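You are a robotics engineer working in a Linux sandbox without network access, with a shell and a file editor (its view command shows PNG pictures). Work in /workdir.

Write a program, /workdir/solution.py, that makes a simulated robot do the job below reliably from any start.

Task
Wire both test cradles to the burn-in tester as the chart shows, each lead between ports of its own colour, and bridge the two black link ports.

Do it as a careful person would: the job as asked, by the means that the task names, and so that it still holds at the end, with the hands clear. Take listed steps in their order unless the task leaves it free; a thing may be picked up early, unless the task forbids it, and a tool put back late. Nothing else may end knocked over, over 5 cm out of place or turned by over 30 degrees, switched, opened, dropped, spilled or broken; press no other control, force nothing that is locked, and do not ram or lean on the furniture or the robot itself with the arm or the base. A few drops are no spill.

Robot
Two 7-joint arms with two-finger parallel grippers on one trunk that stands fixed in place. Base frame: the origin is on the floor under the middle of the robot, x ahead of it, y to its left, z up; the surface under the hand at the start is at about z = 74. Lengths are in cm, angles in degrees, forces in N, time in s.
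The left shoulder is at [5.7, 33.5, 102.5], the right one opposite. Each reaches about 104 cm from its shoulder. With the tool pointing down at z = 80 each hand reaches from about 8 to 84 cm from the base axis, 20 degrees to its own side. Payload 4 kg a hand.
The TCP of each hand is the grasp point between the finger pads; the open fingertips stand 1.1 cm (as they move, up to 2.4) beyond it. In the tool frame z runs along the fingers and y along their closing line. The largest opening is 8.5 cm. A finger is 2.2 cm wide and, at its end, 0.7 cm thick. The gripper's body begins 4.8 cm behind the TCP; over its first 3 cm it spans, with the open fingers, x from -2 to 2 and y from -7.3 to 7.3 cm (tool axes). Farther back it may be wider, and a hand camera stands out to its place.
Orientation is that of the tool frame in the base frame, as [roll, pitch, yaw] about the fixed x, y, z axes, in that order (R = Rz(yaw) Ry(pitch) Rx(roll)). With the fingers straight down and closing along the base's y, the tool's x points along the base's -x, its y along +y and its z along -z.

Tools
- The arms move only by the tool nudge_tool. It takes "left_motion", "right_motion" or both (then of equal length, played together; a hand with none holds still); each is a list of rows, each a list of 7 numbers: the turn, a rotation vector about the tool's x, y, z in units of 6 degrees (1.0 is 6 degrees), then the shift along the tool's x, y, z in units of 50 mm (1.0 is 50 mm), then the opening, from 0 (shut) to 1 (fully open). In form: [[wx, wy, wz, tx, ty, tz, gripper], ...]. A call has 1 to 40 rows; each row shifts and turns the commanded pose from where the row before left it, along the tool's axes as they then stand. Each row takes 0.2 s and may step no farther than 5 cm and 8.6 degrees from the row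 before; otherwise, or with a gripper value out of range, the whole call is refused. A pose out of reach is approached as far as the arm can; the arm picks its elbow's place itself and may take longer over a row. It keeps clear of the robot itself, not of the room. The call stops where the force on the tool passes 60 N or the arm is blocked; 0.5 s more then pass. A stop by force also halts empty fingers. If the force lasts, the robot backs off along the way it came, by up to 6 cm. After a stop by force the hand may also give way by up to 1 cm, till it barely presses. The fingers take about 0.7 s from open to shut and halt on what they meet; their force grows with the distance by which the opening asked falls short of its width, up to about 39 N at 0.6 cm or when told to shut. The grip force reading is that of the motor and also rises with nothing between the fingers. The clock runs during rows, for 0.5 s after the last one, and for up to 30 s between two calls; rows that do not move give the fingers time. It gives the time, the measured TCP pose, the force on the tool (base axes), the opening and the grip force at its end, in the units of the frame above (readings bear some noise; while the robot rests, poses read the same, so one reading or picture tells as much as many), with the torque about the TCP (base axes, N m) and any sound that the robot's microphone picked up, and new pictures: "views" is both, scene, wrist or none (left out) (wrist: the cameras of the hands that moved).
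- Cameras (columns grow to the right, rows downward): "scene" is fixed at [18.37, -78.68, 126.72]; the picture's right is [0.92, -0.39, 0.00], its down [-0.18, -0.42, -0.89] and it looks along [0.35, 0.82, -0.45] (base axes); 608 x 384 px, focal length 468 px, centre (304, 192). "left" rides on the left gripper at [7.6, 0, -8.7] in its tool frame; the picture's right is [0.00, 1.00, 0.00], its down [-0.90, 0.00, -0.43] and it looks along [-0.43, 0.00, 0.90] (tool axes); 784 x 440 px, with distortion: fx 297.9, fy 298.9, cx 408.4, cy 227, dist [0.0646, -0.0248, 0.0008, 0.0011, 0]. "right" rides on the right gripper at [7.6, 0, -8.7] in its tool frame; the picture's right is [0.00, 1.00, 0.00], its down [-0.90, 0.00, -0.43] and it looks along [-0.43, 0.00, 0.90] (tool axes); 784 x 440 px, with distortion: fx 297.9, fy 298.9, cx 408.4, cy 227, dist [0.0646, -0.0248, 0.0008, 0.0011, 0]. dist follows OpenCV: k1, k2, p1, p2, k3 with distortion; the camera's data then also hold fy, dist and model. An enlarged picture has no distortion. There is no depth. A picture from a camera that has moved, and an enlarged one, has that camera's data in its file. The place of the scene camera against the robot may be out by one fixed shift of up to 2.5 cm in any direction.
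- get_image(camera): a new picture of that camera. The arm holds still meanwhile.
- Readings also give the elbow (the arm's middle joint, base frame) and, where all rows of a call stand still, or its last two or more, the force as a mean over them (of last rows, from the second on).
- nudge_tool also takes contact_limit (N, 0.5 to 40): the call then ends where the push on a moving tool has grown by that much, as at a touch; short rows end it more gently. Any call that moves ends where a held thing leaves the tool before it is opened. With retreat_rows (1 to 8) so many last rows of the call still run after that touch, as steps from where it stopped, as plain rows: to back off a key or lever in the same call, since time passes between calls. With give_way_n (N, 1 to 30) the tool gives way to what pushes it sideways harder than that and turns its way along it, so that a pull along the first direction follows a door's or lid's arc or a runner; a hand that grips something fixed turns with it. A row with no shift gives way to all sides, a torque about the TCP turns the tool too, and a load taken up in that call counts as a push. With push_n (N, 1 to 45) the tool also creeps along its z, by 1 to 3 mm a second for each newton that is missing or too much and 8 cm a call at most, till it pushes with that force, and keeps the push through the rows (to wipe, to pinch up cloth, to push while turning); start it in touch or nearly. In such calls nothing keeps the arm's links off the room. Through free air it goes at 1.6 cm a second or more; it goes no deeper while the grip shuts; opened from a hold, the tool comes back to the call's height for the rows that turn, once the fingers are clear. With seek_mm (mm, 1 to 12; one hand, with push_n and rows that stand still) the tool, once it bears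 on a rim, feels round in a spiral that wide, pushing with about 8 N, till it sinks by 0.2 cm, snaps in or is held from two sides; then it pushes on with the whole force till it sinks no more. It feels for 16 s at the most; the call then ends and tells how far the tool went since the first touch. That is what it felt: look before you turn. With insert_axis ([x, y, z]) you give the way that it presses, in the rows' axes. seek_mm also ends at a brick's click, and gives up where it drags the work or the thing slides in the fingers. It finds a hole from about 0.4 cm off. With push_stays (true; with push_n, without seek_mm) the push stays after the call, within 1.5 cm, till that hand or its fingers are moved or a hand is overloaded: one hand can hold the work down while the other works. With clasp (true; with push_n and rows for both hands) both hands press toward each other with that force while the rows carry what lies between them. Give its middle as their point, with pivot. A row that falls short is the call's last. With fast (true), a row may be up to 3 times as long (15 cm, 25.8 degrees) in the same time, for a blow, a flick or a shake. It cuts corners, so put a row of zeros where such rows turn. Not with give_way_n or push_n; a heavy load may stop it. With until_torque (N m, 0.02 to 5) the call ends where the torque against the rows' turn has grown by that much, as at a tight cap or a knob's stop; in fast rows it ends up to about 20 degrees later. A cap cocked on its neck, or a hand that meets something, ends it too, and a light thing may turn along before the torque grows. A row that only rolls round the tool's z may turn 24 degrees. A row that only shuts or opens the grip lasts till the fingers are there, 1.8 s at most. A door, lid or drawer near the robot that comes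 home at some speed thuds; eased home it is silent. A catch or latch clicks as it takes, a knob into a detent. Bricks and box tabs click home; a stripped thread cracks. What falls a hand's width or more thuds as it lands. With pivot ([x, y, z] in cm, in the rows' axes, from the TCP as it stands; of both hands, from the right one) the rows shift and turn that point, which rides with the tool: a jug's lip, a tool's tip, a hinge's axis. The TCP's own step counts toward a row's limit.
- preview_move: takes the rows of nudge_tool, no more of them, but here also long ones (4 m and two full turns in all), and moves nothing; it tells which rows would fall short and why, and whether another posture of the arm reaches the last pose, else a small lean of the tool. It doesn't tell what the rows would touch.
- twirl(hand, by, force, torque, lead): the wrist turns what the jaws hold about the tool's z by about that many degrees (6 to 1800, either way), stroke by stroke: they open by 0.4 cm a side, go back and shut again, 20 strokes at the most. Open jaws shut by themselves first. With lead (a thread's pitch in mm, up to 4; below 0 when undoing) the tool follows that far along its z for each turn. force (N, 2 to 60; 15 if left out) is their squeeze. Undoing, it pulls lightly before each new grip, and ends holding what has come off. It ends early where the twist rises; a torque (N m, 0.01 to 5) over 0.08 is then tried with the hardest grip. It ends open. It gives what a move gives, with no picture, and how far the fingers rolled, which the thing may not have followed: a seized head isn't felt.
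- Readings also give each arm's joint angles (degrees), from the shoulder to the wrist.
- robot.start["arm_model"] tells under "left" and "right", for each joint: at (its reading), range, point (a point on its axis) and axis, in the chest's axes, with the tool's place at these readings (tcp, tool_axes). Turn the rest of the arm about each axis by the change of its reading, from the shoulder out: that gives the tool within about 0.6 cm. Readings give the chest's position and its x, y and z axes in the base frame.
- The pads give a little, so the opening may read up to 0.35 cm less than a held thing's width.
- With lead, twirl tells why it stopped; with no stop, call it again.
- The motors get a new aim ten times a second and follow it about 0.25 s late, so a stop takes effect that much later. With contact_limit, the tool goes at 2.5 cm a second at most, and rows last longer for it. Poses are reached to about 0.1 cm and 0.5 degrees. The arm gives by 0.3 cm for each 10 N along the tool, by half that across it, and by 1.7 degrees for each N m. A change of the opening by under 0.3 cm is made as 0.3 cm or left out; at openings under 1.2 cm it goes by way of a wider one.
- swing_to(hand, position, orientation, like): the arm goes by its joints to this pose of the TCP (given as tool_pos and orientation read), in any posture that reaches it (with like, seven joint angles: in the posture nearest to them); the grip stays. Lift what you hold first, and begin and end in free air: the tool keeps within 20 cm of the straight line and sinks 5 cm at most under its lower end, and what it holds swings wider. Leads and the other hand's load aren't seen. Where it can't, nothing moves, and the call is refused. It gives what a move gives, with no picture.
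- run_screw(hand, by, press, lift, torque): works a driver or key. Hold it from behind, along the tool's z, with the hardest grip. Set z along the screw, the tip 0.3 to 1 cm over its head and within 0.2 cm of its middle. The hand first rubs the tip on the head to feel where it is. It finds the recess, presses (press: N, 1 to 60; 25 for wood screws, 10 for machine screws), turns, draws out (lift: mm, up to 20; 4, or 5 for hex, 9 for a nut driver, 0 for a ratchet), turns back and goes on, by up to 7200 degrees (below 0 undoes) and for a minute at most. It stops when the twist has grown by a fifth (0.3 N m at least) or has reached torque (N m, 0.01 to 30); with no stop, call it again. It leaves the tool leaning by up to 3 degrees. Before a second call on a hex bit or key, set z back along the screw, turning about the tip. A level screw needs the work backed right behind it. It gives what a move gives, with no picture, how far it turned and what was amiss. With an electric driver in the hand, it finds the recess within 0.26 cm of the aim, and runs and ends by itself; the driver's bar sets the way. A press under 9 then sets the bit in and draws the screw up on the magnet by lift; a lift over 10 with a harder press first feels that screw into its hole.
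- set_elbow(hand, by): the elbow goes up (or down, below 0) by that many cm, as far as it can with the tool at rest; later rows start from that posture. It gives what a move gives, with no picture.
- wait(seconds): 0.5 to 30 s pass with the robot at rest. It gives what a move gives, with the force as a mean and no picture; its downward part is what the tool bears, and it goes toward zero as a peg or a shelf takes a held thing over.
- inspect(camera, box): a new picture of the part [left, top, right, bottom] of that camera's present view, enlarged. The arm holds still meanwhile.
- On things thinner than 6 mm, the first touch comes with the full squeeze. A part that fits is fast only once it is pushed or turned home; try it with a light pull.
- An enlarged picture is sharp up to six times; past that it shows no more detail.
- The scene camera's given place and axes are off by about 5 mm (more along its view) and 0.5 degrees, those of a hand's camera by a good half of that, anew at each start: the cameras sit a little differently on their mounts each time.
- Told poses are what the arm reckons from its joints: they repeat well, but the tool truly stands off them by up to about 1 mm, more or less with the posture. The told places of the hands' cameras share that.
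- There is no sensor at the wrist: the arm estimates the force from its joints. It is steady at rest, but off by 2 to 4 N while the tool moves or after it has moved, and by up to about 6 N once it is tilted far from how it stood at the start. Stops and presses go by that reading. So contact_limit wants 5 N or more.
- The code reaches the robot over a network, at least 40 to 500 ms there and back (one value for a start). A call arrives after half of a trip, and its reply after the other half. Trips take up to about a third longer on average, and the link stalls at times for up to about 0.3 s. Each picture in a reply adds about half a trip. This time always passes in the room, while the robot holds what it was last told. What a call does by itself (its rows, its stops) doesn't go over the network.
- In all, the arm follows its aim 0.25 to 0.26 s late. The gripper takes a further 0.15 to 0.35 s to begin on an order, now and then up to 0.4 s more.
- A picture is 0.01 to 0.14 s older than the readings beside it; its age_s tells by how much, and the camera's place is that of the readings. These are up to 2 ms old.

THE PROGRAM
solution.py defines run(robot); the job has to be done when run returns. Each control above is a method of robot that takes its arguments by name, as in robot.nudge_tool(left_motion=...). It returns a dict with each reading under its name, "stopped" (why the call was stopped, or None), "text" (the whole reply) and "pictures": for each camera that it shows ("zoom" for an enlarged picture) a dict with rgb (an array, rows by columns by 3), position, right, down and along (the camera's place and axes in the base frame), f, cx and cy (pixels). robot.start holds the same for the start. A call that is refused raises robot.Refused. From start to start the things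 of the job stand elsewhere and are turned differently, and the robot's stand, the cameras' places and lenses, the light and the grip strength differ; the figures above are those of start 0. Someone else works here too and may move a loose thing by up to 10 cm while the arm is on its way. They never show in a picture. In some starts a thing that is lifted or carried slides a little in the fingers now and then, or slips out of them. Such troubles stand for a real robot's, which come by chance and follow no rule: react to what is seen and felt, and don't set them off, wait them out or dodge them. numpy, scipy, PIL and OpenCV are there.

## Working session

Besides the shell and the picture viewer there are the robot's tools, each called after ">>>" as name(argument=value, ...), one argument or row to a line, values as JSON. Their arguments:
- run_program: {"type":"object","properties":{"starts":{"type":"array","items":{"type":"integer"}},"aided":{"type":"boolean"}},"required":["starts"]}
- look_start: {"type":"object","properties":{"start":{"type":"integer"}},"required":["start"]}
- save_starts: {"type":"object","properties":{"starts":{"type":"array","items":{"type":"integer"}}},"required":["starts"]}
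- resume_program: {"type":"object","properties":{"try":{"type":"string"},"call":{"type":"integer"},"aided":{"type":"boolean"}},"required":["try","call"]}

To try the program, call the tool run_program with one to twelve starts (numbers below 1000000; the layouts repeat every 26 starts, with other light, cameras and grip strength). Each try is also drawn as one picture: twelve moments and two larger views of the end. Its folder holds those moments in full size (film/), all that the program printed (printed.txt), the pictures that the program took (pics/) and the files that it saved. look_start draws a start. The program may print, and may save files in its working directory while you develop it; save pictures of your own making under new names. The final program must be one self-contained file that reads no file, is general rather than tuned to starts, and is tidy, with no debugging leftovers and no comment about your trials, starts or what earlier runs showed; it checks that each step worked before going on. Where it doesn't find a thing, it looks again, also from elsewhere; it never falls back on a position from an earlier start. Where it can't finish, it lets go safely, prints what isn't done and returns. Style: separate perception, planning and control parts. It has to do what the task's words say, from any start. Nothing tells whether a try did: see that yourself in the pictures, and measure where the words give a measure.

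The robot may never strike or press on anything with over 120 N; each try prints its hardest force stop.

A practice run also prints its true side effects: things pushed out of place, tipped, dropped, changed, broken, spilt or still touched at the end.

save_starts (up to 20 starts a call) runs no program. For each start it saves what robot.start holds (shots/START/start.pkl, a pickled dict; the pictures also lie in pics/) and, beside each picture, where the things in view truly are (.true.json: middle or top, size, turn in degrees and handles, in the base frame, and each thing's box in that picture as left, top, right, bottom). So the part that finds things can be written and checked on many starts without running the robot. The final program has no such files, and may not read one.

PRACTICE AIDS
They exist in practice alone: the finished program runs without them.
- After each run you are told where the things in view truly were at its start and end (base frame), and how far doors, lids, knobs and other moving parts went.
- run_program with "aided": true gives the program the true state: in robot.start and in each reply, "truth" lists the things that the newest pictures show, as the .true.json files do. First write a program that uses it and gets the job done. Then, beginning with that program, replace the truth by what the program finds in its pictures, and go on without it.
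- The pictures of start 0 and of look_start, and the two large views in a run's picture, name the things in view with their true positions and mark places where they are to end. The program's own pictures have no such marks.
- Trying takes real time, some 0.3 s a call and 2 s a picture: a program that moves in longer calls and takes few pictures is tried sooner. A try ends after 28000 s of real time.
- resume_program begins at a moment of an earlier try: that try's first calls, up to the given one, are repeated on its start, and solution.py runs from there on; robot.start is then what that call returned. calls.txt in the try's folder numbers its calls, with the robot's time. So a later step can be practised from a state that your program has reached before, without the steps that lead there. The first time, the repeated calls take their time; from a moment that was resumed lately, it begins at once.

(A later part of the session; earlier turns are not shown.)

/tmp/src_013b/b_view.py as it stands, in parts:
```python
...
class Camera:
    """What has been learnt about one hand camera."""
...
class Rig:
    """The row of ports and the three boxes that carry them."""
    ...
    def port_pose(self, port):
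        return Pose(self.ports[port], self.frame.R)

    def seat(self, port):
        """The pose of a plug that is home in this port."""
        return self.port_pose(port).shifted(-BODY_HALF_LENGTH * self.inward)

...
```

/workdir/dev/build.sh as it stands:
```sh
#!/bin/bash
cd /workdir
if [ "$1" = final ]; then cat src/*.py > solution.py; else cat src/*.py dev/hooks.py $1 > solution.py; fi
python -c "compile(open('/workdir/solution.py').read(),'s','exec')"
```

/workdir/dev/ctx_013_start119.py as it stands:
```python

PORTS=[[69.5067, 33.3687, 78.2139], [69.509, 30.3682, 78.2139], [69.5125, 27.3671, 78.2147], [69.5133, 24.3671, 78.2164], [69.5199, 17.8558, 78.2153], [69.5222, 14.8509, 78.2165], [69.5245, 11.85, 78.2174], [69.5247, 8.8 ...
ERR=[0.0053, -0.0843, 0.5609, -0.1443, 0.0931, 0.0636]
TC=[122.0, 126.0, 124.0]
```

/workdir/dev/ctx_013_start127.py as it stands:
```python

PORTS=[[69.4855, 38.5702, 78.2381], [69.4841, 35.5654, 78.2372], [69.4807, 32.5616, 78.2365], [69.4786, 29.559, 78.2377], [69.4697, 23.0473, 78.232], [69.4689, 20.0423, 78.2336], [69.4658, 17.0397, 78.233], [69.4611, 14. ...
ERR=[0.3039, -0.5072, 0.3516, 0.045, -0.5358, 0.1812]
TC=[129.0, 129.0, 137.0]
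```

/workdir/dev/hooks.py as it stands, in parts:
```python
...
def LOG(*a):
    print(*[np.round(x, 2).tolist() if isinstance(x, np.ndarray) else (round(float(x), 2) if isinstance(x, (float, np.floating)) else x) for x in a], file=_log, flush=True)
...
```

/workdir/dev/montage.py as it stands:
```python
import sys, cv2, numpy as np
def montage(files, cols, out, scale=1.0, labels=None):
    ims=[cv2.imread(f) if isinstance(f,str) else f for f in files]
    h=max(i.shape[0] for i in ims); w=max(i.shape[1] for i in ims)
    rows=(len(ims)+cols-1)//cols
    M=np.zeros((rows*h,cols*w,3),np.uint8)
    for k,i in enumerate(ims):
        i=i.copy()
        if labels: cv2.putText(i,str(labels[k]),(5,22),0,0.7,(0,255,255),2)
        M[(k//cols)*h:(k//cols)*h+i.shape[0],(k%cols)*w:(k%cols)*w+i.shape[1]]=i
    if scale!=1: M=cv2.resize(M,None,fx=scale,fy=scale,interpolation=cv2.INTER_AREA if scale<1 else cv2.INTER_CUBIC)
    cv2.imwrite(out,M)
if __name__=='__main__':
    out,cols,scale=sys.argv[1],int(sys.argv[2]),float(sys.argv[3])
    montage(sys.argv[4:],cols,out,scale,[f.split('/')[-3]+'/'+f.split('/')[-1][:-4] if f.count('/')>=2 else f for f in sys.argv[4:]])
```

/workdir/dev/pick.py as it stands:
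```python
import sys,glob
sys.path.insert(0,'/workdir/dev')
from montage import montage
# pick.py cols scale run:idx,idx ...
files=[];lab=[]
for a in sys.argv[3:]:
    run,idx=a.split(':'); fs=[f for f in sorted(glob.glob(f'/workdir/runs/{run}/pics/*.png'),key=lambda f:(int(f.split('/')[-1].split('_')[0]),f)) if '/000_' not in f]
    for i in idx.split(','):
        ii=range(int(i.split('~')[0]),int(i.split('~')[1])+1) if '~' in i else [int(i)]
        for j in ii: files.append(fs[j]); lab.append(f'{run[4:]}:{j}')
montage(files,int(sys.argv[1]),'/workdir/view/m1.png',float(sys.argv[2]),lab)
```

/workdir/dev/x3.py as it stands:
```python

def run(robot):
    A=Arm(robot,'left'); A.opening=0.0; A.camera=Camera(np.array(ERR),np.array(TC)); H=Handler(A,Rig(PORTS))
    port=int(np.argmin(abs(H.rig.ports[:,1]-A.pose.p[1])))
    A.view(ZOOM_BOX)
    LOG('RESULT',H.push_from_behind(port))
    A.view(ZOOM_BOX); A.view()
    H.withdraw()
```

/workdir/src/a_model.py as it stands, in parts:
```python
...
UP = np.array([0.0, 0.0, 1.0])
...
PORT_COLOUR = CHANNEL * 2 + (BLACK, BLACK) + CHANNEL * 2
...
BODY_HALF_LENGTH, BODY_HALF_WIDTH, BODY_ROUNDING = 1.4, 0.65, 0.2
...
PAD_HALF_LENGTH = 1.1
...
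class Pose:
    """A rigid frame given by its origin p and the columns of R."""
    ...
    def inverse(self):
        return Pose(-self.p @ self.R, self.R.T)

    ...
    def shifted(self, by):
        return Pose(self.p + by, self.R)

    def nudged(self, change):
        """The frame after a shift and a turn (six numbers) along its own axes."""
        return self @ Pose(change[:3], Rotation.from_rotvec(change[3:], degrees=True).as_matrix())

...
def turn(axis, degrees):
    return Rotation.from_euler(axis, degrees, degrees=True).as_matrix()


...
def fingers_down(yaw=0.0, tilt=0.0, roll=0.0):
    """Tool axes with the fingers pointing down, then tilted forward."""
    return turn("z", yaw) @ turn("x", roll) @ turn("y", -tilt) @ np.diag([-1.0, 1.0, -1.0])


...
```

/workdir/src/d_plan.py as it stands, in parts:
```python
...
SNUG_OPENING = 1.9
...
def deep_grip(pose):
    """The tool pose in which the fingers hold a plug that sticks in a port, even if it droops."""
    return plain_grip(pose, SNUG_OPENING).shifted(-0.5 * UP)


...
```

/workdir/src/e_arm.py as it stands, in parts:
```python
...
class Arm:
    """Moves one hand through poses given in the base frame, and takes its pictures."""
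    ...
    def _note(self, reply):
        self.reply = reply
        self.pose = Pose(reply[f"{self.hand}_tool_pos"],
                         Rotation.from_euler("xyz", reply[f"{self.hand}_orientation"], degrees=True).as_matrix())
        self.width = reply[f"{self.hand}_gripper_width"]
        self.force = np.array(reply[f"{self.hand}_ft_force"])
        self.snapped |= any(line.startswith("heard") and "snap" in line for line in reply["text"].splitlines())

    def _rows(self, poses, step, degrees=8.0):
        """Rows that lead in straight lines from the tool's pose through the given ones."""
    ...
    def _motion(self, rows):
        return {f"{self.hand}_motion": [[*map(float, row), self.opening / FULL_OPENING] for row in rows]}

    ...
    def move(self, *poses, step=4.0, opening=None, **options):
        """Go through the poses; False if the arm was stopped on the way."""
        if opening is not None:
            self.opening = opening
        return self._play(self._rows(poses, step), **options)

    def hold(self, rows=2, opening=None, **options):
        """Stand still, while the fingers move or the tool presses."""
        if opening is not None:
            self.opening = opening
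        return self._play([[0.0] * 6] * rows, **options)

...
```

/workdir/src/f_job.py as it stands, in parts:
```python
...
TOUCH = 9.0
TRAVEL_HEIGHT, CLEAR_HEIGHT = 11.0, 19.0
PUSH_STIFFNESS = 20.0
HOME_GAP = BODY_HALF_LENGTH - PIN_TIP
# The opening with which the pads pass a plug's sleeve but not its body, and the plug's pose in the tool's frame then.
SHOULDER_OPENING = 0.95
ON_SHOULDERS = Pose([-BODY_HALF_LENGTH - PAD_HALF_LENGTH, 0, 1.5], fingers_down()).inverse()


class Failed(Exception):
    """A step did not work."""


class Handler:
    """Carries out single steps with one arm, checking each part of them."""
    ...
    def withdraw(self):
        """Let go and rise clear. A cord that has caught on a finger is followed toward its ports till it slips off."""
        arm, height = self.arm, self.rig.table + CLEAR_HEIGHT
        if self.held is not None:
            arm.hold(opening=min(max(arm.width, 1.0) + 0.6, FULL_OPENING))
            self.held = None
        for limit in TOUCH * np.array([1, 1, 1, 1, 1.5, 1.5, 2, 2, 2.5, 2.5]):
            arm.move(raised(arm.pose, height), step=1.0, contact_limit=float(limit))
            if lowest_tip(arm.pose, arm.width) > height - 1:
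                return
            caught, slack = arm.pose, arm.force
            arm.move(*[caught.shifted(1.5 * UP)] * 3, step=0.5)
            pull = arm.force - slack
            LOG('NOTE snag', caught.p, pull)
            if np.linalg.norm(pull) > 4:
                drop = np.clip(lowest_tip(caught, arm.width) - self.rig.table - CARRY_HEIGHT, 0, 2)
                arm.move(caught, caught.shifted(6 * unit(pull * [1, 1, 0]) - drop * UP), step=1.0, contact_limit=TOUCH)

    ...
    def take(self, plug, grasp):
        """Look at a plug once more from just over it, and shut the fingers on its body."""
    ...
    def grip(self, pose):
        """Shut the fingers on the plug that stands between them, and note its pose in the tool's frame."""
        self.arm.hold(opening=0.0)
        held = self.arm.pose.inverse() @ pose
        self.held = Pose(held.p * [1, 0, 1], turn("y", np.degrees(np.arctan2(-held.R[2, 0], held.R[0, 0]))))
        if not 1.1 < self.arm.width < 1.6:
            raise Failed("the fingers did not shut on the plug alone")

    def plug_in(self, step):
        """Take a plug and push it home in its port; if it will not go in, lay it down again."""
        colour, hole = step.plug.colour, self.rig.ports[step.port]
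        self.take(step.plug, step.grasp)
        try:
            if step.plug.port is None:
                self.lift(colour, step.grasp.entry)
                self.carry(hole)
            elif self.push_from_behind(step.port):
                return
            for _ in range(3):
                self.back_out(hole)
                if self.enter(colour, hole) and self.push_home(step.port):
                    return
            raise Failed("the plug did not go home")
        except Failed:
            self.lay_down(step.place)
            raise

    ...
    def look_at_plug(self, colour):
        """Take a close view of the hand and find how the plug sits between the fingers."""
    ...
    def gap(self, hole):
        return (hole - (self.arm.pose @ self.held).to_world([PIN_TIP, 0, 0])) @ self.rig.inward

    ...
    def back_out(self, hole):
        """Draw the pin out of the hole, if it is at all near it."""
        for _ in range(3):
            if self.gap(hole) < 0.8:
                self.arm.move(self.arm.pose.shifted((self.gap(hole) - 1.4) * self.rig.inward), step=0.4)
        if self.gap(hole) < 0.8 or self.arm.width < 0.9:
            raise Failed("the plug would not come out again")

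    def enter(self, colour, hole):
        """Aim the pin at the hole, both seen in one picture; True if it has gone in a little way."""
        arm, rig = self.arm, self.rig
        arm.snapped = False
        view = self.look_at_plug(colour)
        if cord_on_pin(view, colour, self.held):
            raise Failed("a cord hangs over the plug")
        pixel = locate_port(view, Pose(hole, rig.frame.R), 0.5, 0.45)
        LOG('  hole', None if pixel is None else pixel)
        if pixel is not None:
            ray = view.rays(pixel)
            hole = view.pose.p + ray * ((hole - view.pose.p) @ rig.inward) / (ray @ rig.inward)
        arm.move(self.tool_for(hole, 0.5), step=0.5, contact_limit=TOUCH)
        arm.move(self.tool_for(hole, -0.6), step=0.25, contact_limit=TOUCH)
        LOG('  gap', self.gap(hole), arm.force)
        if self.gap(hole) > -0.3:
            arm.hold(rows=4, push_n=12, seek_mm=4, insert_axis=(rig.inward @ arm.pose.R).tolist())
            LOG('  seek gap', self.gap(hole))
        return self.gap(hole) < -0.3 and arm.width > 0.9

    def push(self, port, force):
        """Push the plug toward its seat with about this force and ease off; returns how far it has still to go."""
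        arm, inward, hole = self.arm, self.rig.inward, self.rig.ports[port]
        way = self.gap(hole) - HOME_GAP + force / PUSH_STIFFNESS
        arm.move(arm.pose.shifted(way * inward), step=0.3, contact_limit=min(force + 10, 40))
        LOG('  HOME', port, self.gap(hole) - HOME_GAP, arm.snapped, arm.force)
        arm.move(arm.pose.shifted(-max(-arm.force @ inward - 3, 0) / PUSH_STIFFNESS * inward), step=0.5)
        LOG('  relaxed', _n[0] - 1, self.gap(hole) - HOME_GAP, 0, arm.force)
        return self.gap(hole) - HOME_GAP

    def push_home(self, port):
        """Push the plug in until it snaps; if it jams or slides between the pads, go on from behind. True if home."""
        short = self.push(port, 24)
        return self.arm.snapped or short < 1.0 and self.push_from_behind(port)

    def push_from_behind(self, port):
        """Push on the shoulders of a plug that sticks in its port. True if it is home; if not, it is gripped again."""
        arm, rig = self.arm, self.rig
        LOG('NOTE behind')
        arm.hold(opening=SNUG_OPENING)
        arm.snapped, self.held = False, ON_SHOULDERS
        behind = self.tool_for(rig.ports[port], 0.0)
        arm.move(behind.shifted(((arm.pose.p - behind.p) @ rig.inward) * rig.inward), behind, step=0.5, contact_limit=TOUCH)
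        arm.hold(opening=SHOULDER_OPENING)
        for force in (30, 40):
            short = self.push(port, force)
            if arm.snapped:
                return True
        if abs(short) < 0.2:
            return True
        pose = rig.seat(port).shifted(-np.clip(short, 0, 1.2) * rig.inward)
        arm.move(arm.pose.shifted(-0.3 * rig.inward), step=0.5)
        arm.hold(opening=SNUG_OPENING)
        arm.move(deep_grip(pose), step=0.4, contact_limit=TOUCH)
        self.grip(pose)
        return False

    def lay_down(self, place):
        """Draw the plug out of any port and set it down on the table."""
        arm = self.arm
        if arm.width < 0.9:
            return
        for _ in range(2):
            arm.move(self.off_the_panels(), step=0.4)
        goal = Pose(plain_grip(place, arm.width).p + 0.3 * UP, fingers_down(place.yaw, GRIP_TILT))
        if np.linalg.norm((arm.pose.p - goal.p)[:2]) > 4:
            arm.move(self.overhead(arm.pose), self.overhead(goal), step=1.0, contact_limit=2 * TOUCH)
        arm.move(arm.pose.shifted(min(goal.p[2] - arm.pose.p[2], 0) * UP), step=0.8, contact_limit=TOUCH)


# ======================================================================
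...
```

>>> resume_program(
  try="013_start127",
  call=388,
)

```text
start 127: the program ran to its end; ended at 698 s after 10 calls; force stops 0; side effects: none; picture: runs/016_start127/film.png
truly, at the start (base frame, cm): red test lead middle [38.9, 25.8, 74.2]; red test plug middle [50.4, 28.8, 74.6], turned -85.0 degrees; red test plug middle [50.0, 24.8, 74.6], turned -85.0 degrees; blue test lead middle [48.0, 19.0, 74.3]; blue test plug middle [59.8, 18.2, 74.6], turned -103.0 degrees; blue test plug middle [58.1, 14.5, 74.6], turned -103.0 degrees; green test lead middle [44.3, 39.4, 74.3]; green test plug middle [56.0, 41.3, 74.6], turned -89.0 degrees; green test plug middle [55.2, 37.3, 74.6], turned -95.0 degrees; yellow test lead middle [52.4, 33.7, 74.3]; yellow test plug middle [64.3, 33.0, 74.6], turned -103.0 degrees; yellow test plug middle [62.6, 29.3, 74.6], turned -103.0 degrees; red test lead middle [49.5, -13.3, 74.3]; red test plug middle [61.3, -12.5, 74.6], turned -93.0 degrees; red test plug middle [60.3, -16.0, 74.6], turned -97.0 degrees; blue test lead middle [48.0, 0.8, 74.3]
truly, at the end (base frame, cm): red test lead middle [58.0, 31.8, 76.5]; red test plug middle [68.3, 38.5, 78.2], turned -91.0 degrees; red test plug middle [68.3, 23.0, 78.2], turned -90.0 degrees; blue test lead middle [57.6, 25.2, 75.5]; blue test plug middle [68.2, 35.5, 78.2], turned -90.0 degrees; blue test plug middle [63.3, 9.8, 74.6], turned -152.0 degrees; green test lead middle [44.3, 39.5, 74.3]; green test plug middle [56.0, 41.3, 74.6], turned -89.0 degrees; green test plug middle [55.2, 37.3, 74.6], turned -94.0 degrees; yellow test lead middle [57.9, 23.1, 76.6]; yellow test plug middle [68.3, 29.5, 78.2], turned -90.0 degrees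; yellow test plug middle [68.3, 14.0, 78.2], turned -91.0 degrees; red test lead middle [49.5, -13.3, 74.3]; red test plug middle [61.3, -12.5, 74.6], turned -93.0 degrees; red test plug middle [60.3, -16.0, 74.6], turned -97.0 degrees; blue test lead middle [48.0, 0.8, 74.3]
```

```bash
cd /workdir/runs/016_start127; sed 's/   mv . t [0-9.]* //; s/contact_limit/cl/; s/j7 [-0-9.]*//' log.txt | cut -c1-170; cd ../../dev; python pick.py 3 0.6 016_start127:0~2
```

```text
NOTE behind
2 {} [67.85, 35.65, 80.4] [179.9, 11.3, -179.9] F [-2.2, 1.0, -1.4] w 1.91  []
10 {'cl': 9.0} [64.1, 35.63, 79.8] [179.8, 0.4, -179.9] F [0.3, 2.0, -3.5] w 1.91  []
2 {} [64.16, 35.54, 79.81] [179.9, 0.3, -179.9] F [-1.2, 2.5, -3.6] w 1.01  []
10 {'cl': 40} [65.45, 35.48, 79.74] [180.0, -2.0, 179.4] F [-30.2, 1.7, 7.8] w 1.07  []
  HOME 1 0.19 False [-30.2, 1.7, 7.8]
3 {} [65.39, 35.47, 79.65] [179.9, -0.3, 179.9] F [-0.9, 3.1, -1.2] w 1.01  ['heard: snap', 'stopped in row 3 (left hand): the held thing left the tool; the commanded pos
  relaxed 0 0.2 0 [-0.9, 3.1, -1.2]
RESULT True
2 {} [65.39, 35.46, 79.65] [179.9, -0.2, 179.9] F [-1.2, 2.6, -2.8] w 1.6  []
16 {'cl': 9.0} [65.47, 35.46, 95.48] [179.9, -0.3, 179.8] F [-0.4, 2.1, -3.3] w 1.6  []
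```

View /workdir/view/m1.png

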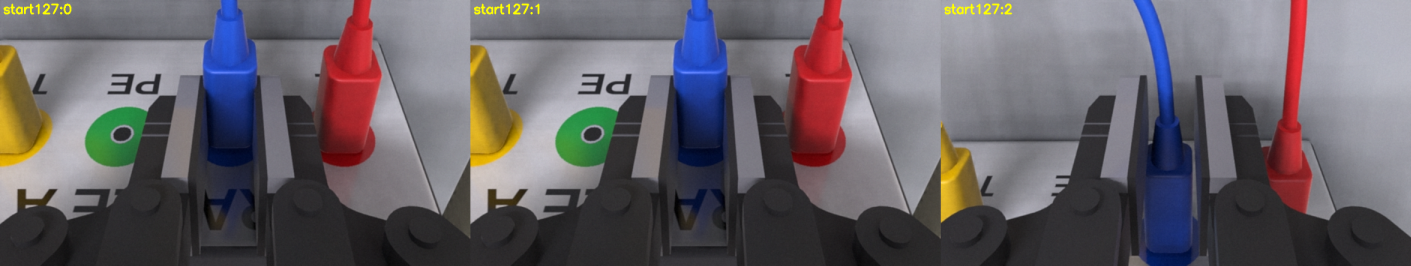

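```bash
cd /workdir; grep -l "heard: .*pop" runs/0*/log.txt; grep -h -o "heard: [a-z ,]*" runs/01[13]*/log.txt | sort | uniq -c; python - <<'E'
def sub(f,a,b):
    s=open(f).read(); assert s.count(a)==1,(f,a,s.count(a)); open(f,'w').write(s.replace(a,b))
J='src/f_job.py'
sub(J,'''        arm, rig = self.arm, self.rig
        arm.snapped = False
        view = self.look_at_plug(colour)
''','''        arm, rig = self.arm, self.rig
        view = self.look_at_plug(colour)
''')
sub(J,'arm.snapped, self.held = False, ON_SHOULDERS','self.held = ON_SHOULDERS')
sub(J,'''        if abs(short) < 0.2:
            return True
''','')
sub(J,'''        self.take(step.plug, step.grasp)
        try:
''','''        self.arm.snapped = False
        self.take(step.plug, step.grasp)
        try:
''')
sub(J,'Pose([-BODY_HALF_LENGTH - PAD_HALF_LENGTH, 0, 1.5], fingers_down()).inverse()','Pose([-BODY_HALF_LENGTH - PAD_HALF_LENGTH - 0.15, 0, 1.5], fingers_down()).inverse()')
E
cd dev; ./build.sh "dev/ctx_013_start127.py dev/x3.py"
```

```text
runs/010_start100/log.txt
runs/010_start102/log.txt
runs/011_start115/log.txt
runs/013_start119/log.txt
      2 heard: pop
    433 heard: snap
      1 heard: thud
```

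>>> resume_program(
  try="013_start127",
  call=372,
)

```text
start 127: the program ran to its end; ended at 684 s after 16 calls; force stops 0; side effects: none; picture: runs/017_start127/film.png
truly, at the start (base frame, cm): red test lead middle [38.9, 25.8, 74.2]; red test plug middle [50.4, 28.8, 74.6], turned -85.0 degrees; red test plug middle [50.0, 24.8, 74.6], turned -85.0 degrees; blue test lead middle [48.0, 19.0, 74.3]; blue test plug middle [59.8, 18.2, 74.6], turned -103.0 degrees; blue test plug middle [58.1, 14.5, 74.6], turned -103.0 degrees; green test lead middle [44.3, 39.4, 74.3]; green test plug middle [56.0, 41.3, 74.6], turned -89.0 degrees; green test plug middle [55.2, 37.3, 74.6], turned -95.0 degrees; yellow test lead middle [52.4, 33.7, 74.3]; yellow test plug middle [64.3, 33.0, 74.6], turned -103.0 degrees; yellow test plug middle [62.6, 29.3, 74.6], turned -103.0 degrees; red test lead middle [49.5, -13.3, 74.3]; red test plug middle [61.3, -12.5, 74.6], turned -93.0 degrees; red test plug middle [60.3, -16.0, 74.6], turned -97.0 degrees; blue test lead middle [48.0, 0.8, 74.3]
truly, at the end (base frame, cm): red test lead middle [58.0, 31.8, 76.5]; red test plug middle [68.3, 38.5, 78.2], turned -91.0 degrees; red test plug middle [68.3, 23.0, 78.2], turned -90.0 degrees; blue test lead middle [57.3, 25.2, 75.5]; blue test plug middle [67.9, 35.5, 78.2], turned -90.0 degrees; blue test plug middle [63.1, 9.8, 74.6], turned -151.0 degrees; green test lead middle [44.3, 39.5, 74.3]; green test plug middle [56.0, 41.3, 74.6], turned -89.0 degrees; green test plug middle [55.2, 37.3, 74.6], turned -94.0 degrees; yellow test lead middle [57.9, 23.1, 76.6]; yellow test plug middle [68.3, 29.5, 78.2], turned -90.0 degrees; yellow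 test plug middle [68.3, 14.0, 78.2], turned -91.0 degrees; red test lead middle [49.5, -13.3, 74.3]; red test plug middle [61.3, -12.5, 74.6], turned -93.0 degrees; red test plug middle [60.3, -16.0, 74.6], turned -97.0 degrees; blue test lead middle [48.0, 0.8, 74.3]
```

```bash
cd /workdir/runs/017_start127; sed 's/   mv . t [0-9.]* //; s/contact_limit/cl/; s/j7 [-0-9.]*//' log.txt | cut -c1-170; cd ../../dev; ./build.sh "dev/ctx_013_start119.py dev/x3.py"
```

```text
NOTE behind
2 {} [66.78, 35.43, 80.14] [-180.0, 9.0, -179.9] F [-1.3, 2.5, -1.9] w 1.89  []
8 {'cl': 9.0} [63.94, 35.6, 79.84] [-179.9, 1.0, 179.6] F [-1.1, 2.1, -2.0] w 1.89  []
2 {} [63.95, 35.58, 79.86] [-179.9, 1.0, 179.6] F [-1.4, 1.5, -1.8] w 1.01  []
10 {'cl': 40} [65.17, 35.53, 79.82] [-180.0, -1.6, 179.2] F [-31.7, 0.8, 7.6] w 1.01  []
  HOME 1 0.31 False [-31.7, 0.8, 7.6]
3 {} [65.1, 35.54, 79.76] [-179.9, 0.3, 179.5] F [-12.3, 3.5, -0.3] w 1.01  []
  relaxed 0 0.33 0 [-12.3, 3.5, -0.3]
8 {'cl': 40} [65.17, 35.53, 79.83] [179.7, -3.1, 179.1] F [-32.7, -2.2, 7.7] w 1.01  []
  HOME 1 0.35 False [-32.7, -2.2, 7.7]
3 {} [65.13, 35.53, 79.78] [180.0, -0.6, 179.4] F [-27.2, 1.6, 8.9] w 1.01  []
  relaxed 0 0.32 0 [-27.2, 1.6, 8.9]
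1 {} [65.13, 35.53, 79.78] [-180.0, -0.3, 179.5] F [-21.4, 2.2, 7.0] w 1.01  []
2 {} [65.09, 35.52, 79.77] [-180.0, -0.3, 179.5] F [0.8, 1.1, -4.2] w 1.89  []
5 {'cl': 9.0} [67.86, 35.53, 79.76] [-179.7, 11.3, -179.7] F [-1.1, 1.1, -2.3] w 1.89  []
2 {} [67.85, 35.42, 79.87] [-179.6, 11.3, -179.8] F [-1.0, -0.1, -2.7] w 1.28  []
RESULT False
2 {} [67.87, 35.56, 79.84] [-179.6, 11.2, -179.8] F [-2.7, 2.0, -0.6] w 1.89  []
17 {'cl': 9.0} [64.81, 35.66, 95.47] [-179.5, 11.3, -179.8] F [-0.3, 1.1, -0.7] w 1.89  []
```

>>> resume_program(
  try="013_start119",
  call=304,
)

```text
start 119: the program ran to its end; ended at 544 s after 16 calls; force stops 0; side effects: none; picture: runs/018_start119/film.png
truly, at the start (base frame, cm): red test lead middle [47.3, 27.6, 74.3]; red test plug middle [59.0, 28.9, 74.6], turned -91.0 degrees; red test plug middle [58.1, 24.9, 74.6], turned -95.0 degrees; blue test lead middle [48.9, 13.3, 74.3]; blue test plug middle [60.7, 12.6, 74.6], turned -103.0 degrees; blue test plug middle [59.1, 8.9, 74.6], turned -103.0 degrees; green test lead middle [45.9, 39.3, 74.3]; green test plug middle [57.6, 37.1, 74.6], turned -110.0 degrees; green test plug middle [55.5, 33.6, 74.6], turned -110.0 degrees; yellow test lead middle [41.8, 21.7, 74.3]; yellow test plug middle [53.2, 21.0, 74.6], turned -106.0 degrees; yellow test plug middle [52.4, 17.0, 74.6], turned -106.0 degrees; red test lead middle [50.6, -21.8, 74.3]; red test plug middle [61.9, -18.1, 74.6], turned -81.0 degrees; red test plug middle [61.7, -22.2, 74.6], turned -81.0 degrees; blue test lead middle [50.4, -5.6, 74.3]
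truly, at the end (base frame, cm): red test lead middle [57.8, 25.5, 76.3]; red test plug middle [68.3, 33.5, 78.2], turned -90.0 degrees; red test plug middle [68.3, 18.0, 78.2], turned -90.0 degrees; blue test lead middle [57.7, 22.6, 76.4]; blue test plug middle [68.3, 30.5, 78.2], turned -90.0 degrees; blue test plug middle [68.3, 15.0, 78.2], turned -90.0 degrees; green test lead middle [45.9, 39.3, 74.3]; green test plug middle [57.6, 37.1, 74.6], turned -110.0 degrees; green test plug middle [55.5, 33.6, 74.6], turned -110.0 degrees; yellow test lead middle [57.5, 16.0, 76.2]; yellow test plug middle [67.6, 24.5, 78.1], turned -89.0 degrees; yellow test plug middle [68.3, 9.0, 78.2], turned -90.0 degrees; red test lead middle [50.6, -21.8, 74.3]; red test plug middle [61.9, -18.1, 74.6], turned -81.0 degrees; red test plug middle [61.7, -22.2, 74.6], turned -81.0 degrees; blue test lead middle [50.4, -5.6, 74.3]
```

```bash
cd /workdir/runs/018_start119; sed 's/   mv . t [0-9.]* //; s/contact_limit/cl/; s/j7 [-0-9.]*//' log.txt | cut -c1-170
```

```text
NOTE behind
2 {} [66.71, 24.49, 80.87] [179.8, -4.3, -180.0] F [0.1, -0.7, 1.5] w 1.88  []
9 {'cl': 9.0} [64.35, 24.36, 79.81] [-179.7, 0.6, -180.0] F [4.4, -0.7, -0.5] w 1.88  []
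2 {} [64.39, 24.45, 79.81] [-179.8, 0.7, -179.9] F [0.8, -0.2, 1.5] w 0.95  []
9 {'cl': 40} [64.92, 24.4, 79.82] [179.7, -1.9, 179.8] F [-32.8, 0.2, 10.7] w 0.95  []
  HOME 3 0.6 False [-32.8, 0.2, 10.7]
3 {} [64.84, 24.38, 79.78] [-180.0, 0.0, 180.0] F [-11.6, 1.2, 6.4] w 0.95  []
  relaxed 0 0.62 0 [-11.6, 1.2, 6.4]
9 {'cl': 40} [64.98, 24.39, 79.82] [179.2, -3.7, 179.5] F [-34.1, -3.6, 12.6] w 1.0  []
  HOME 3 0.59 False [-34.1, -3.6, 12.6]
4 {} [64.91, 24.39, 79.78] [179.7, -1.1, 179.9] F [-28.7, 2.1, 13.9] w 0.95  []
  relaxed 0 0.58 0 [-28.7, 2.1, 13.9]
1 {} [64.88, 24.39, 79.77] [179.8, -0.8, -180.0] F [-25.3, 1.4, 12.3] w 0.95  []
2 {} [64.85, 24.39, 79.69] [179.8, -0.8, -180.0] F [1.7, -0.5, 2.8] w 1.88  []
5 {'cl': 9.0} [67.94, 24.33, 79.88] [-179.7, 11.5, -179.6] F [2.8, -1.0, 1.4] w 1.88  []
2 {} [67.93, 24.46, 79.86] [-179.8, 11.5, -179.5] F [3.8, 1.5, 3.2] w 1.27  []
RESULT False
2 {} [67.95, 24.34, 79.87] [-179.7, 11.7, -179.7] F [3.7, -0.2, 3.2] w 1.88  []
17 {'cl': 9.0} [64.71, 24.49, 95.48] [-179.7, 11.8, -179.7] F [1.5, -1.8, 0.1] w 1.88  []
```

```bash
cd /workdir/dev; cat > x3.py <<'E'

def run(robot):
    A=Arm(robot,'left'); A.opening=0.0; A.camera=Camera(np.array(ERR),np.array(TC)); H=Handler(A,Rig(PORTS)); rig=H.rig
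    port=int(np.argmin(abs(H.rig.ports[:,1]-A.pose.p[1])))
    A.hold(rows=3)
    # push in the grip as it is, in steps, then wiggle
    for k in range(3):
        A.move(*[A.pose.shifted(0.35*rig.inward)]*3,step=0.35)
    for name,d in (('up',0.25*UP),('up',0.25*UP),('down',-0.5*UP),('down',-0.25*UP),('mid',0.25*UP),('l',0.3*rig.leftward),('r',-0.6*rig.leftward),('mid',0.3*rig.leftward)):
        LOG(name); A.move(*[A.pose.shifted(d)]*3,step=0.3)
        if A.snapped: return
    for name,a in (('p+',2),('p+',2),('p+',2),('p-',-6),('p-',-2)):
        LOG(name); A.move(*[Pose(A.pose.p,turn('y',-a)@A.pose.R)]*3)
        if A.snapped: return
E
./build.sh "dev/ctx_013_start119.py dev/x3.py"
```

```text
(no output)
```

>>> resume_program(
  try="013_start119",
  call=304,
)

```text
start 119: the program ran to its end; ended at 537 s after 17 calls; force stops 0; side effects: bi plug yellowa is still touched; picture: runs/019_start119/film.png
truly, at the start (base frame, cm): red test lead middle [47.3, 27.6, 74.3]; red test plug middle [59.0, 28.9, 74.6], turned -91.0 degrees; red test plug middle [58.1, 24.9, 74.6], turned -95.0 degrees; blue test lead middle [48.9, 13.3, 74.3]; blue test plug middle [60.7, 12.6, 74.6], turned -103.0 degrees; blue test plug middle [59.1, 8.9, 74.6], turned -103.0 degrees; green test lead middle [45.9, 39.3, 74.3]; green test plug middle [57.6, 37.1, 74.6], turned -110.0 degrees; green test plug middle [55.5, 33.6, 74.6], turned -110.0 degrees; yellow test lead middle [41.8, 21.7, 74.3]; yellow test plug middle [53.2, 21.0, 74.6], turned -106.0 degrees; yellow test plug middle [52.4, 17.0, 74.6], turned -106.0 degrees; red test lead middle [50.6, -21.8, 74.3]; red test plug middle [61.9, -18.1, 74.6], turned -81.0 degrees; red test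 plug middle [61.7, -22.2, 74.6], turned -81.0 degrees; blue test lead middle [50.4, -5.6, 74.3]
truly, at the end (base frame, cm): red test lead middle [57.8, 25.5, 76.4]; red test plug middle [68.3, 33.5, 78.2], turned -90.0 degrees; red test plug middle [68.3, 18.0, 78.2], turned -90.0 degrees; blue test lead middle [57.7, 22.6, 76.5]; blue test plug middle [68.3, 30.5, 78.2], turned -90.0 degrees; blue test plug middle [68.3, 15.0, 78.2], turned -90.0 degrees; green test lead middle [45.9, 39.3, 74.3]; green test plug middle [57.6, 37.1, 74.6], turned -110.0 degrees; green test plug middle [55.5, 33.6, 74.6], turned -110.0 degrees; yellow test lead middle [57.6, 16.3, 76.4]; yellow test plug middle [67.8, 24.5, 78.3], turned -90.0 degrees; yellow test plug middle [68.3, 9.0, 78.2], turned -90.0 degrees; red test lead middle [50.6, -21.8, 74.3]; red test plug middle [61.9, -18.1, 74.6], turned -81.0 degrees; red test plug middle [61.7, -22.2, 74.6], turned -81.0 degrees; blue test lead middle [50.4, -5.6, 74.3]
```

```bash
cd /workdir/runs/019_start119; sed 's/   mv . t [0-9.]* //; s/contact_limit/cl/; s/j7 [-0-9.]*//' log.txt | cut -c1-170; cd ../../dev; ./build.sh "dev/ctx_013_start127.py dev/x3.py"
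```

```text
3 {} [66.71, 24.51, 80.88] [179.8, -4.3, -180.0] F [-9.4, -0.4, 2.2] w 1.27  []
4 {} [66.72, 24.5, 80.89] [179.7, -4.6, -180.0] F [-15.6, 1.1, 4.7] w 1.27  []
4 {} [66.73, 24.5, 80.9] [179.7, -4.8, 180.0] F [-21.9, 0.8, 6.3] w 1.27  []
4 {} [66.76, 24.5, 80.89] [179.6, -5.4, 179.9] F [-28.5, 1.8, 9.4] w 1.27  []
up
3 {} [66.75, 24.49, 80.87] [179.6, -5.5, 179.9] F [-27.2, 1.4, 5.2] w 1.27  []
up
3 {} [66.75, 24.49, 80.88] [179.6, -5.5, 179.9] F [-26.0, 1.2, 2.0] w 1.27  []
down
4 {} [66.75, 24.49, 80.87] [179.6, -5.4, 179.9] F [-28.9, 1.8, 9.3] w 1.27  []
down
3 {} [66.74, 24.49, 80.87] [179.6, -5.4, 179.9] F [-29.9, 2.0, 12.3] w 1.27  []
mid
3 {} [66.75, 24.49, 80.87] [179.6, -5.4, 179.9] F [-28.8, 1.8, 9.3] w 1.27  []
l
3 {} [66.75, 24.5, 80.87] [179.7, -5.5, 179.9] F [-28.7, -0.5, 9.2] w 1.27  []
r
5 {} [66.76, 24.48, 80.86] [179.4, -5.6, -180.0] F [-29.2, 4.4, 9.4] w 1.27  []
mid
3 {} [66.76, 24.49, 80.86] [179.5, -5.6, 179.9] F [-28.5, 1.8, 9.3] w 1.27  []
p+
3 {} [66.75, 24.49, 80.74] [179.6, -3.4, 179.9] F [-25.9, 0.9, 6.2] w 1.27  []
p+
3 {} [66.78, 24.5, 80.61] [179.9, -1.6, 179.8] F [-22.8, 1.7, 4.4] w 1.27  []
p+
3 {} [67.11, 24.5, 80.42] [179.9, 0.7, 179.7] F [-17.1, 0.7, -0.3] w 1.27  []
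p-
3 {} [67.32, 24.5, 80.47] [179.8, -4.5, 179.8] F [-15.8, 0.8, -1.2] w 1.27  []
p-
3 {} [67.41, 24.49, 80.49] [179.8, -6.2, 180.0] F [-13.3, 2.2, -2.2] w 1.27  []
```

>>> resume_program(
  try="013_start127",
  call=372,
)

```text
start 127: the program ran to its end; ended at 676 s after 16 calls; force stops 0; side effects: bi plug bluea is still touched; picture: runs/020_start127/film.png
truly, at the start (base frame, cm): red test lead middle [38.9, 25.8, 74.2]; red test plug middle [50.4, 28.8, 74.6], turned -85.0 degrees; red test plug middle [50.0, 24.8, 74.6], turned -85.0 degrees; blue test lead middle [48.0, 19.0, 74.3]; blue test plug middle [59.8, 18.2, 74.6], turned -103.0 degrees; blue test plug middle [58.1, 14.5, 74.6], turned -103.0 degrees; green test lead middle [44.3, 39.4, 74.3]; green test plug middle [56.0, 41.3, 74.6], turned -89.0 degrees; green test plug middle [55.2, 37.3, 74.6], turned -95.0 degrees; yellow test lead middle [52.4, 33.7, 74.3]; yellow test plug middle [64.3, 33.0, 74.6], turned -103.0 degrees; yellow test plug middle [62.6, 29.3, 74.6], turned -103.0 degrees; red test lead middle [49.5, -13.3, 74.3]; red test plug middle [61.3, -12.5, 74.6], turned -93.0 degrees; red test plug middle [60.3, -16.0, 74.6], turned -97.0 degrees; blue test lead middle [48.0, 0.8, 74.3]
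truly, at the end (base frame, cm): red test lead middle [58.0, 31.7, 76.6]; red test plug middle [68.3, 38.5, 78.2], turned -90.0 degrees; red test plug middle [68.3, 23.0, 78.2], turned -90.0 degrees; blue test lead middle [57.5, 25.2, 75.6]; blue test plug middle [68.2, 35.5, 78.3], turned -90.0 degrees; blue test plug middle [63.1, 9.8, 74.6], turned -152.0 degrees; green test lead middle [44.3, 39.5, 74.3]; green test plug middle [56.0, 41.3, 74.6], turned -89.0 degrees; green test plug middle [55.2, 37.3, 74.6], turned -94.0 degrees; yellow test lead middle [57.9, 23.1, 76.6]; yellow test plug middle [68.3, 29.5, 78.2], turned -90.0 degrees; yellow test plug middle [68.3, 14.0, 78.2], turned -91.0 degrees; red test lead middle [49.5, -13.3, 74.3]; red test plug middle [61.3, -12.5, 74.6], turned -93.0 degrees; red test plug middle [60.3, -16.0, 74.6], turned -97.0 degrees; blue test lead middle [48.0, 0.8, 74.3]
```

```bash
cd /workdir/runs/020_start127; sed 's/   mv . t [0-9.]* //; s/contact_limit/cl/; s/j7 [-0-9.]*//' log.txt | cut -c1-170
```

```text
3 {} [66.79, 35.42, 80.13] [180.0, 9.2, -180.0] F [-4.4, 2.6, -5.1] w 1.28  []
4 {} [66.8, 35.42, 80.14] [180.0, 9.0, -180.0] F [-11.7, 2.8, -2.8] w 1.28  []
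4 {} [66.82, 35.42, 80.16] [-180.0, 8.6, 180.0] F [-19.2, 3.0, -0.5] w 1.28  []
4 {} [66.83, 35.42, 80.18] [179.9, 8.4, 180.0] F [-23.6, 2.2, 0.3] w 1.28  []
up
3 {} [66.84, 35.42, 80.18] [-180.0, 8.2, 179.9] F [-22.3, 2.1, -2.8] w 1.28  []
up
3 {} [66.85, 35.43, 80.19] [180.0, 8.0, 179.9] F [-20.9, 2.1, -5.7] w 1.28  []
down
4 {} [66.84, 35.44, 80.17] [-180.0, 8.2, 179.9] F [-25.3, 1.6, 0.5] w 1.28  []
down
3 {} [66.84, 35.43, 80.17] [179.9, 8.3, 179.9] F [-28.3, 2.6, 5.4] w 1.28  []
mid
3 {} [66.85, 35.44, 80.17] [-180.0, 8.3, 179.9] F [-25.9, 1.8, 1.8] w 1.28  []
l
3 {} [66.85, 35.46, 80.17] [-179.9, 8.3, 179.7] F [-25.4, -0.5, 2.1] w 1.28  []
r
4 {} [66.86, 35.41, 80.17] [179.7, 8.3, -179.9] F [-26.5, 4.6, 2.8] w 1.28  []
mid
3 {} [66.86, 35.42, 80.17] [179.9, 8.3, -180.0] F [-24.9, 1.9, 2.0] w 1.28  []
p+
3 {} [66.83, 35.43, 80.12] [179.8, 9.9, 180.0] F [-24.2, 4.0, 1.3] w 1.28  []
p+
3 {} [66.8, 35.45, 80.09] [-180.0, 11.8, -179.9] F [-24.0, 3.9, 1.7] w 1.28  []
p+
3 {} [66.75, 35.44, 80.06] [179.8, 13.8, 179.9] F [-23.8, 2.0, 1.0] w 1.32  []
p-
3 {} [67.23, 35.42, 80.28] [-179.9, 9.1, 179.9] F [-17.7, 3.3, 0.0] w 1.32  ['heard: snap']
```

```bash
cd /workdir/dev; cat > x3.py <<'E'

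def run(robot):
    A=Arm(robot,'left'); A.opening=0.0; A.camera=Camera(np.array(ERR),np.array(TC)); H=Handler(A,Rig(PORTS)); rig=H.rig
    port=int(np.argmin(abs(H.rig.ports[:,1]-A.pose.p[1])))
    mouth=rig.port_pose(port)
    for force in (20,28):
        rel=mouth.inverse()@A.pose
        poses=[mouth.nudged([0,0,0,0,-p,y])@rel for p,y in ((0,0),(0,0),(2,0),(4,0),(6,0),(4,1),(2,1),(0,0),(-2,0),(0,-1),(2,-1),(3,0),(0,0))]
        try:
            r=robot.nudge_tool(**A._motion(A._rows([q for p in poses for q in (p,p)],1.0)),views='none',push_n=force,insert_axis=(rig.inward@A.pose.R).tolist())
            A._note(r); LOG(r['text'])
        except robot.Refused as e: LOG('REFUSED',e); return
        A.hold(rows=3)
        if A.snapped: return
E
./build.sh "dev/ctx_013_start119.py dev/x3.py"
```

```text
(no output)
```

>>> resume_program(
  try="013_start119",
  call=304,
)

```text
start 119: the program ran to its end; ended at 522 s after 2 calls; force stops 0; side effects: bi plug yellowa is still touched; picture: runs/021_start119/film.png
truly, at the start (base frame, cm): red test lead middle [47.3, 27.6, 74.3]; red test plug middle [59.0, 28.9, 74.6], turned -91.0 degrees; red test plug middle [58.1, 24.9, 74.6], turned -95.0 degrees; blue test lead middle [48.9, 13.3, 74.3]; blue test plug middle [60.7, 12.6, 74.6], turned -103.0 degrees; blue test plug middle [59.1, 8.9, 74.6], turned -103.0 degrees; green test lead middle [45.9, 39.3, 74.3]; green test plug middle [57.6, 37.1, 74.6], turned -110.0 degrees; green test plug middle [55.5, 33.6, 74.6], turned -110.0 degrees; yellow test lead middle [41.8, 21.7, 74.3]; yellow test plug middle [53.2, 21.0, 74.6], turned -106.0 degrees; yellow test plug middle [52.4, 17.0, 74.6], turned -106.0 degrees; red test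 lead middle [50.6, -21.8, 74.3]; red test plug middle [61.9, -18.1, 74.6], turned -81.0 degrees; red test plug middle [61.7, -22.2, 74.6], turned -81.0 degrees; blue test lead middle [50.4, -5.6, 74.3]
truly, at the end (base frame, cm): red test lead middle [57.8, 25.5, 76.3]; red test plug middle [68.3, 33.5, 78.2], turned -90.0 degrees; red test plug middle [68.3, 18.0, 78.2], turned -90.0 degrees; blue test lead middle [57.7, 22.6, 76.4]; blue test plug middle [68.3, 30.5, 78.2], turned -90.0 degrees; blue test plug middle [68.3, 15.0, 78.2], turned -90.0 degrees; green test lead middle [45.9, 39.3, 74.3]; green test plug middle [57.6, 37.1, 74.6], turned -110.0 degrees; green test plug middle [55.5, 33.6, 74.6], turned -110.0 degrees; yellow test lead middle [57.9, 16.3, 76.3]; yellow test plug middle [68.3, 24.5, 78.3], turned -90.0 degrees; yellow test plug middle [68.3, 9.0, 78.2], turned -90.0 degrees; red test lead middle [50.6, -21.8, 74.3]; red test plug middle [61.9, -18.1, 74.6], turned -81.0 degrees; red test plug middle [61.7, -22.2, 74.6], turned -81.0 degrees; blue test lead middle [50.4, -5.6, 74.3]
```

```bash
cd /workdir/runs/021_start119; sed 's/   mv . t [0-9.]* //; s/contact_limit/cl/; s/j7 [-0-9.]*//' log.txt | cut -c1-200 | grep -v "^right\|chest\|elbow\|joint"
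```

```text
clock: 520.3
left_tool_pos: [67.89, 24.49, 80.4]
left_orientation: [179.5, -5.3, 179.8]
left_ft_force: [-20.9, 0.2, -2.4]
left_wrist_torque: [0.12, 0.29, 0.11]
left_gripper_width: 1.27
left_gripper_force: 43.8
heard: snap
3 {} [67.89, 24.49, 80.4] [179.5, -5.3, 179.8] F [-20.9, 0.0, -2.4] w 1.27  []
```

```bash
cd /workdir; python - <<'E'
def sub(f,a,b):
    s=open(f).read(); assert s.count(a)==1,(f,a,s.count(a)); open(f,'w').write(s.replace(a,b))
def between(f,a,b,new):
    s=open(f).read(); i=s.index(a); j=s.index(b,i); open(f,'w').write(s[:i]+new+s[j:])
J='src/f_job.py'
between(J,'    def push(self, port','    def lay_down(','''    def push_home(self, port):
        """Push the plug in until it snaps; True if it has.

        A pin that jams is freed by rocking it. A plug that may have slid
        between the pads meanwhile is gripped anew where it sticks.
        """
        arm, rig, hole = self.arm, self.rig, self.rig.ports[port]
        way = self.gap(hole) - HOME_GAP + PUSH / PUSH_STIFFNESS
        arm.move(self.rocked(port, SAG, 0).shifted(way * rig.inward), step=0.3, contact_limit=PUSH + 10)
        LOG('  HOME', port, self.gap(hole) - HOME_GAP, arm.snapped, arm.force)
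        self.ease_off()
        for force in (20, 24, 30):
            if arm.snapped or arm.width < 0.9 or self.gap(hole) > -0.4:
                break
            if force > 20:
                self.regrip(port)
            poses = [self.rocked(port, pitch, yaw) for pitch, yaw in ROCKING for _ in range(2)]
            arm.move(*poses, push_n=force, insert_axis=(rig.inward @ arm.pose.R).tolist())
            LOG('NOTE rock', force, self.gap(hole) - HOME_GAP, arm.snapped)
            self.ease_off()
        return arm.snapped

    def rocked(self, port, pitch, yaw):
        """The tool's pose, turned about the mouth of the port."""
        mouth = self.rig.port_pose(port)
        return mouth.nudged([0, 0, 0, 0, -pitch, yaw]) @ mouth.inverse() @ self.arm.pose

    def ease_off(self):
        """Take the push off a plug."""
        arm, inward = self.arm, self.rig.inward
        for _ in range(3):
            if -arm.force @ inward > 8:
                arm.move(arm.pose.shifted((arm.force @ inward + 3) / PUSH_STIFFNESS * inward), step=0.5)

    def regrip(self, port):
        """Take a fresh hold of a plug that has gone part of the way into its port."""
        pose = self.rig.seat(port).shifted(-0.5 * self.rig.inward)
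        self.arm.hold(opening=SNUG_OPENING)
        self.arm.move(deep_grip(pose), step=0.4, contact_limit=TOUCH)
        self.grip(pose)

''')
between(J,'# The opening with which the pads pass','\n\nclass Failed','''# How far the wrist gives under a push, and the pitch and yaw through which a jammed plug is rocked.
SAG = 2.0
ROCKING = ((0, 0), (0, 0), (2, 0), (4, 0), (6, 0), (4, 1), (2, 1), (0, 0), (-2, 0), (0, -1), (2, -1), (3, 0), (0, 0))
''')
sub(J,'PUSH_STIFFNESS = 20.0\n','PUSH, PUSH_STIFFNESS = 24.0, 20.0\n')
sub(J,'elif self.push_from_behind(step.port):','elif self.push_home(step.port):')
E
cd dev; cat > x3.py <<'E'

def run(robot):
    A=Arm(robot,'left'); A.opening=0.0; A.camera=Camera(np.array(ERR),np.array(TC)); H=Handler(A,Rig(PORTS)); rig=H.rig
    port=int(np.argmin(abs(H.rig.ports[:,1]-A.pose.p[1])))
    H.held=A.pose.inverse()@rig.seat(port).shifted(-0.2*rig.inward)
    LOG('RESULT',H.push_home(port))
    A.snapped=False
    LOG('RESULT',H.push_home(port))
    H.back_out(rig.ports[port])
    LOG('RESULT',H.enter(PORT_COLOUR[port],rig.ports[port]) and H.push_home(port))
    H.withdraw()
E
./build.sh "dev/ctx_013_start127.py dev/x3.py"
```

```text
(no output)
```

>>> resume_program(
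  try="013_start127",
  call=372,
)

```text
start 127: the program ran to its end; ended at 713 s after 26 calls; force stops 0; side effects: none; picture: runs/022_start127/film.png
truly, at the start (base frame, cm): red test lead middle [38.9, 25.8, 74.2]; red test plug middle [50.4, 28.8, 74.6], turned -85.0 degrees; red test plug middle [50.0, 24.8, 74.6], turned -85.0 degrees; blue test lead middle [48.0, 19.0, 74.3]; blue test plug middle [59.8, 18.2, 74.6], turned -103.0 degrees; blue test plug middle [58.1, 14.5, 74.6], turned -103.0 degrees; green test lead middle [44.3, 39.4, 74.3]; green test plug middle [56.0, 41.3, 74.6], turned -89.0 degrees; green test plug middle [55.2, 37.3, 74.6], turned -95.0 degrees; yellow test lead middle [52.4, 33.7, 74.3]; yellow test plug middle [64.3, 33.0, 74.6], turned -103.0 degrees; yellow test plug middle [62.6, 29.3, 74.6], turned -103.0 degrees; red test lead middle [49.5, -13.3, 74.3]; red test plug middle [61.3, -12.5, 74.6], turned -93.0 degrees; red test plug middle [60.3, -16.0, 74.6], turned -97.0 degrees; blue test lead middle [48.0, 0.8, 74.3]
truly, at the end (base frame, cm): red test lead middle [57.8, 30.7, 76.4]; red test plug middle [68.3, 38.5, 78.2], turned -91.0 degrees; red test plug middle [68.3, 23.0, 78.2], turned -90.0 degrees; blue test lead middle [57.6, 25.9, 75.5]; blue test plug middle [68.3, 35.5, 78.2], turned -90.0 degrees; blue test plug middle [64.2, 10.9, 74.6], turned -147.0 degrees; green test lead middle [44.3, 39.5, 74.3]; green test plug middle [56.0, 41.3, 74.6], turned -89.0 degrees; green test plug middle [55.2, 37.3, 74.6], turned -94.0 degrees; yellow test lead middle [57.8, 21.8, 76.2]; yellow test plug middle [68.3, 29.5, 78.2], turned -90.0 degrees; yellow test plug middle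 [68.3, 14.0, 78.2], turned -91.0 degrees; red test lead middle [49.5, -13.3, 74.3]; red test plug middle [61.3, -12.5, 74.6], turned -93.0 degrees; red test plug middle [60.3, -16.0, 74.6], turned -97.0 degrees; blue test lead middle [48.0, 0.8, 74.3]
```

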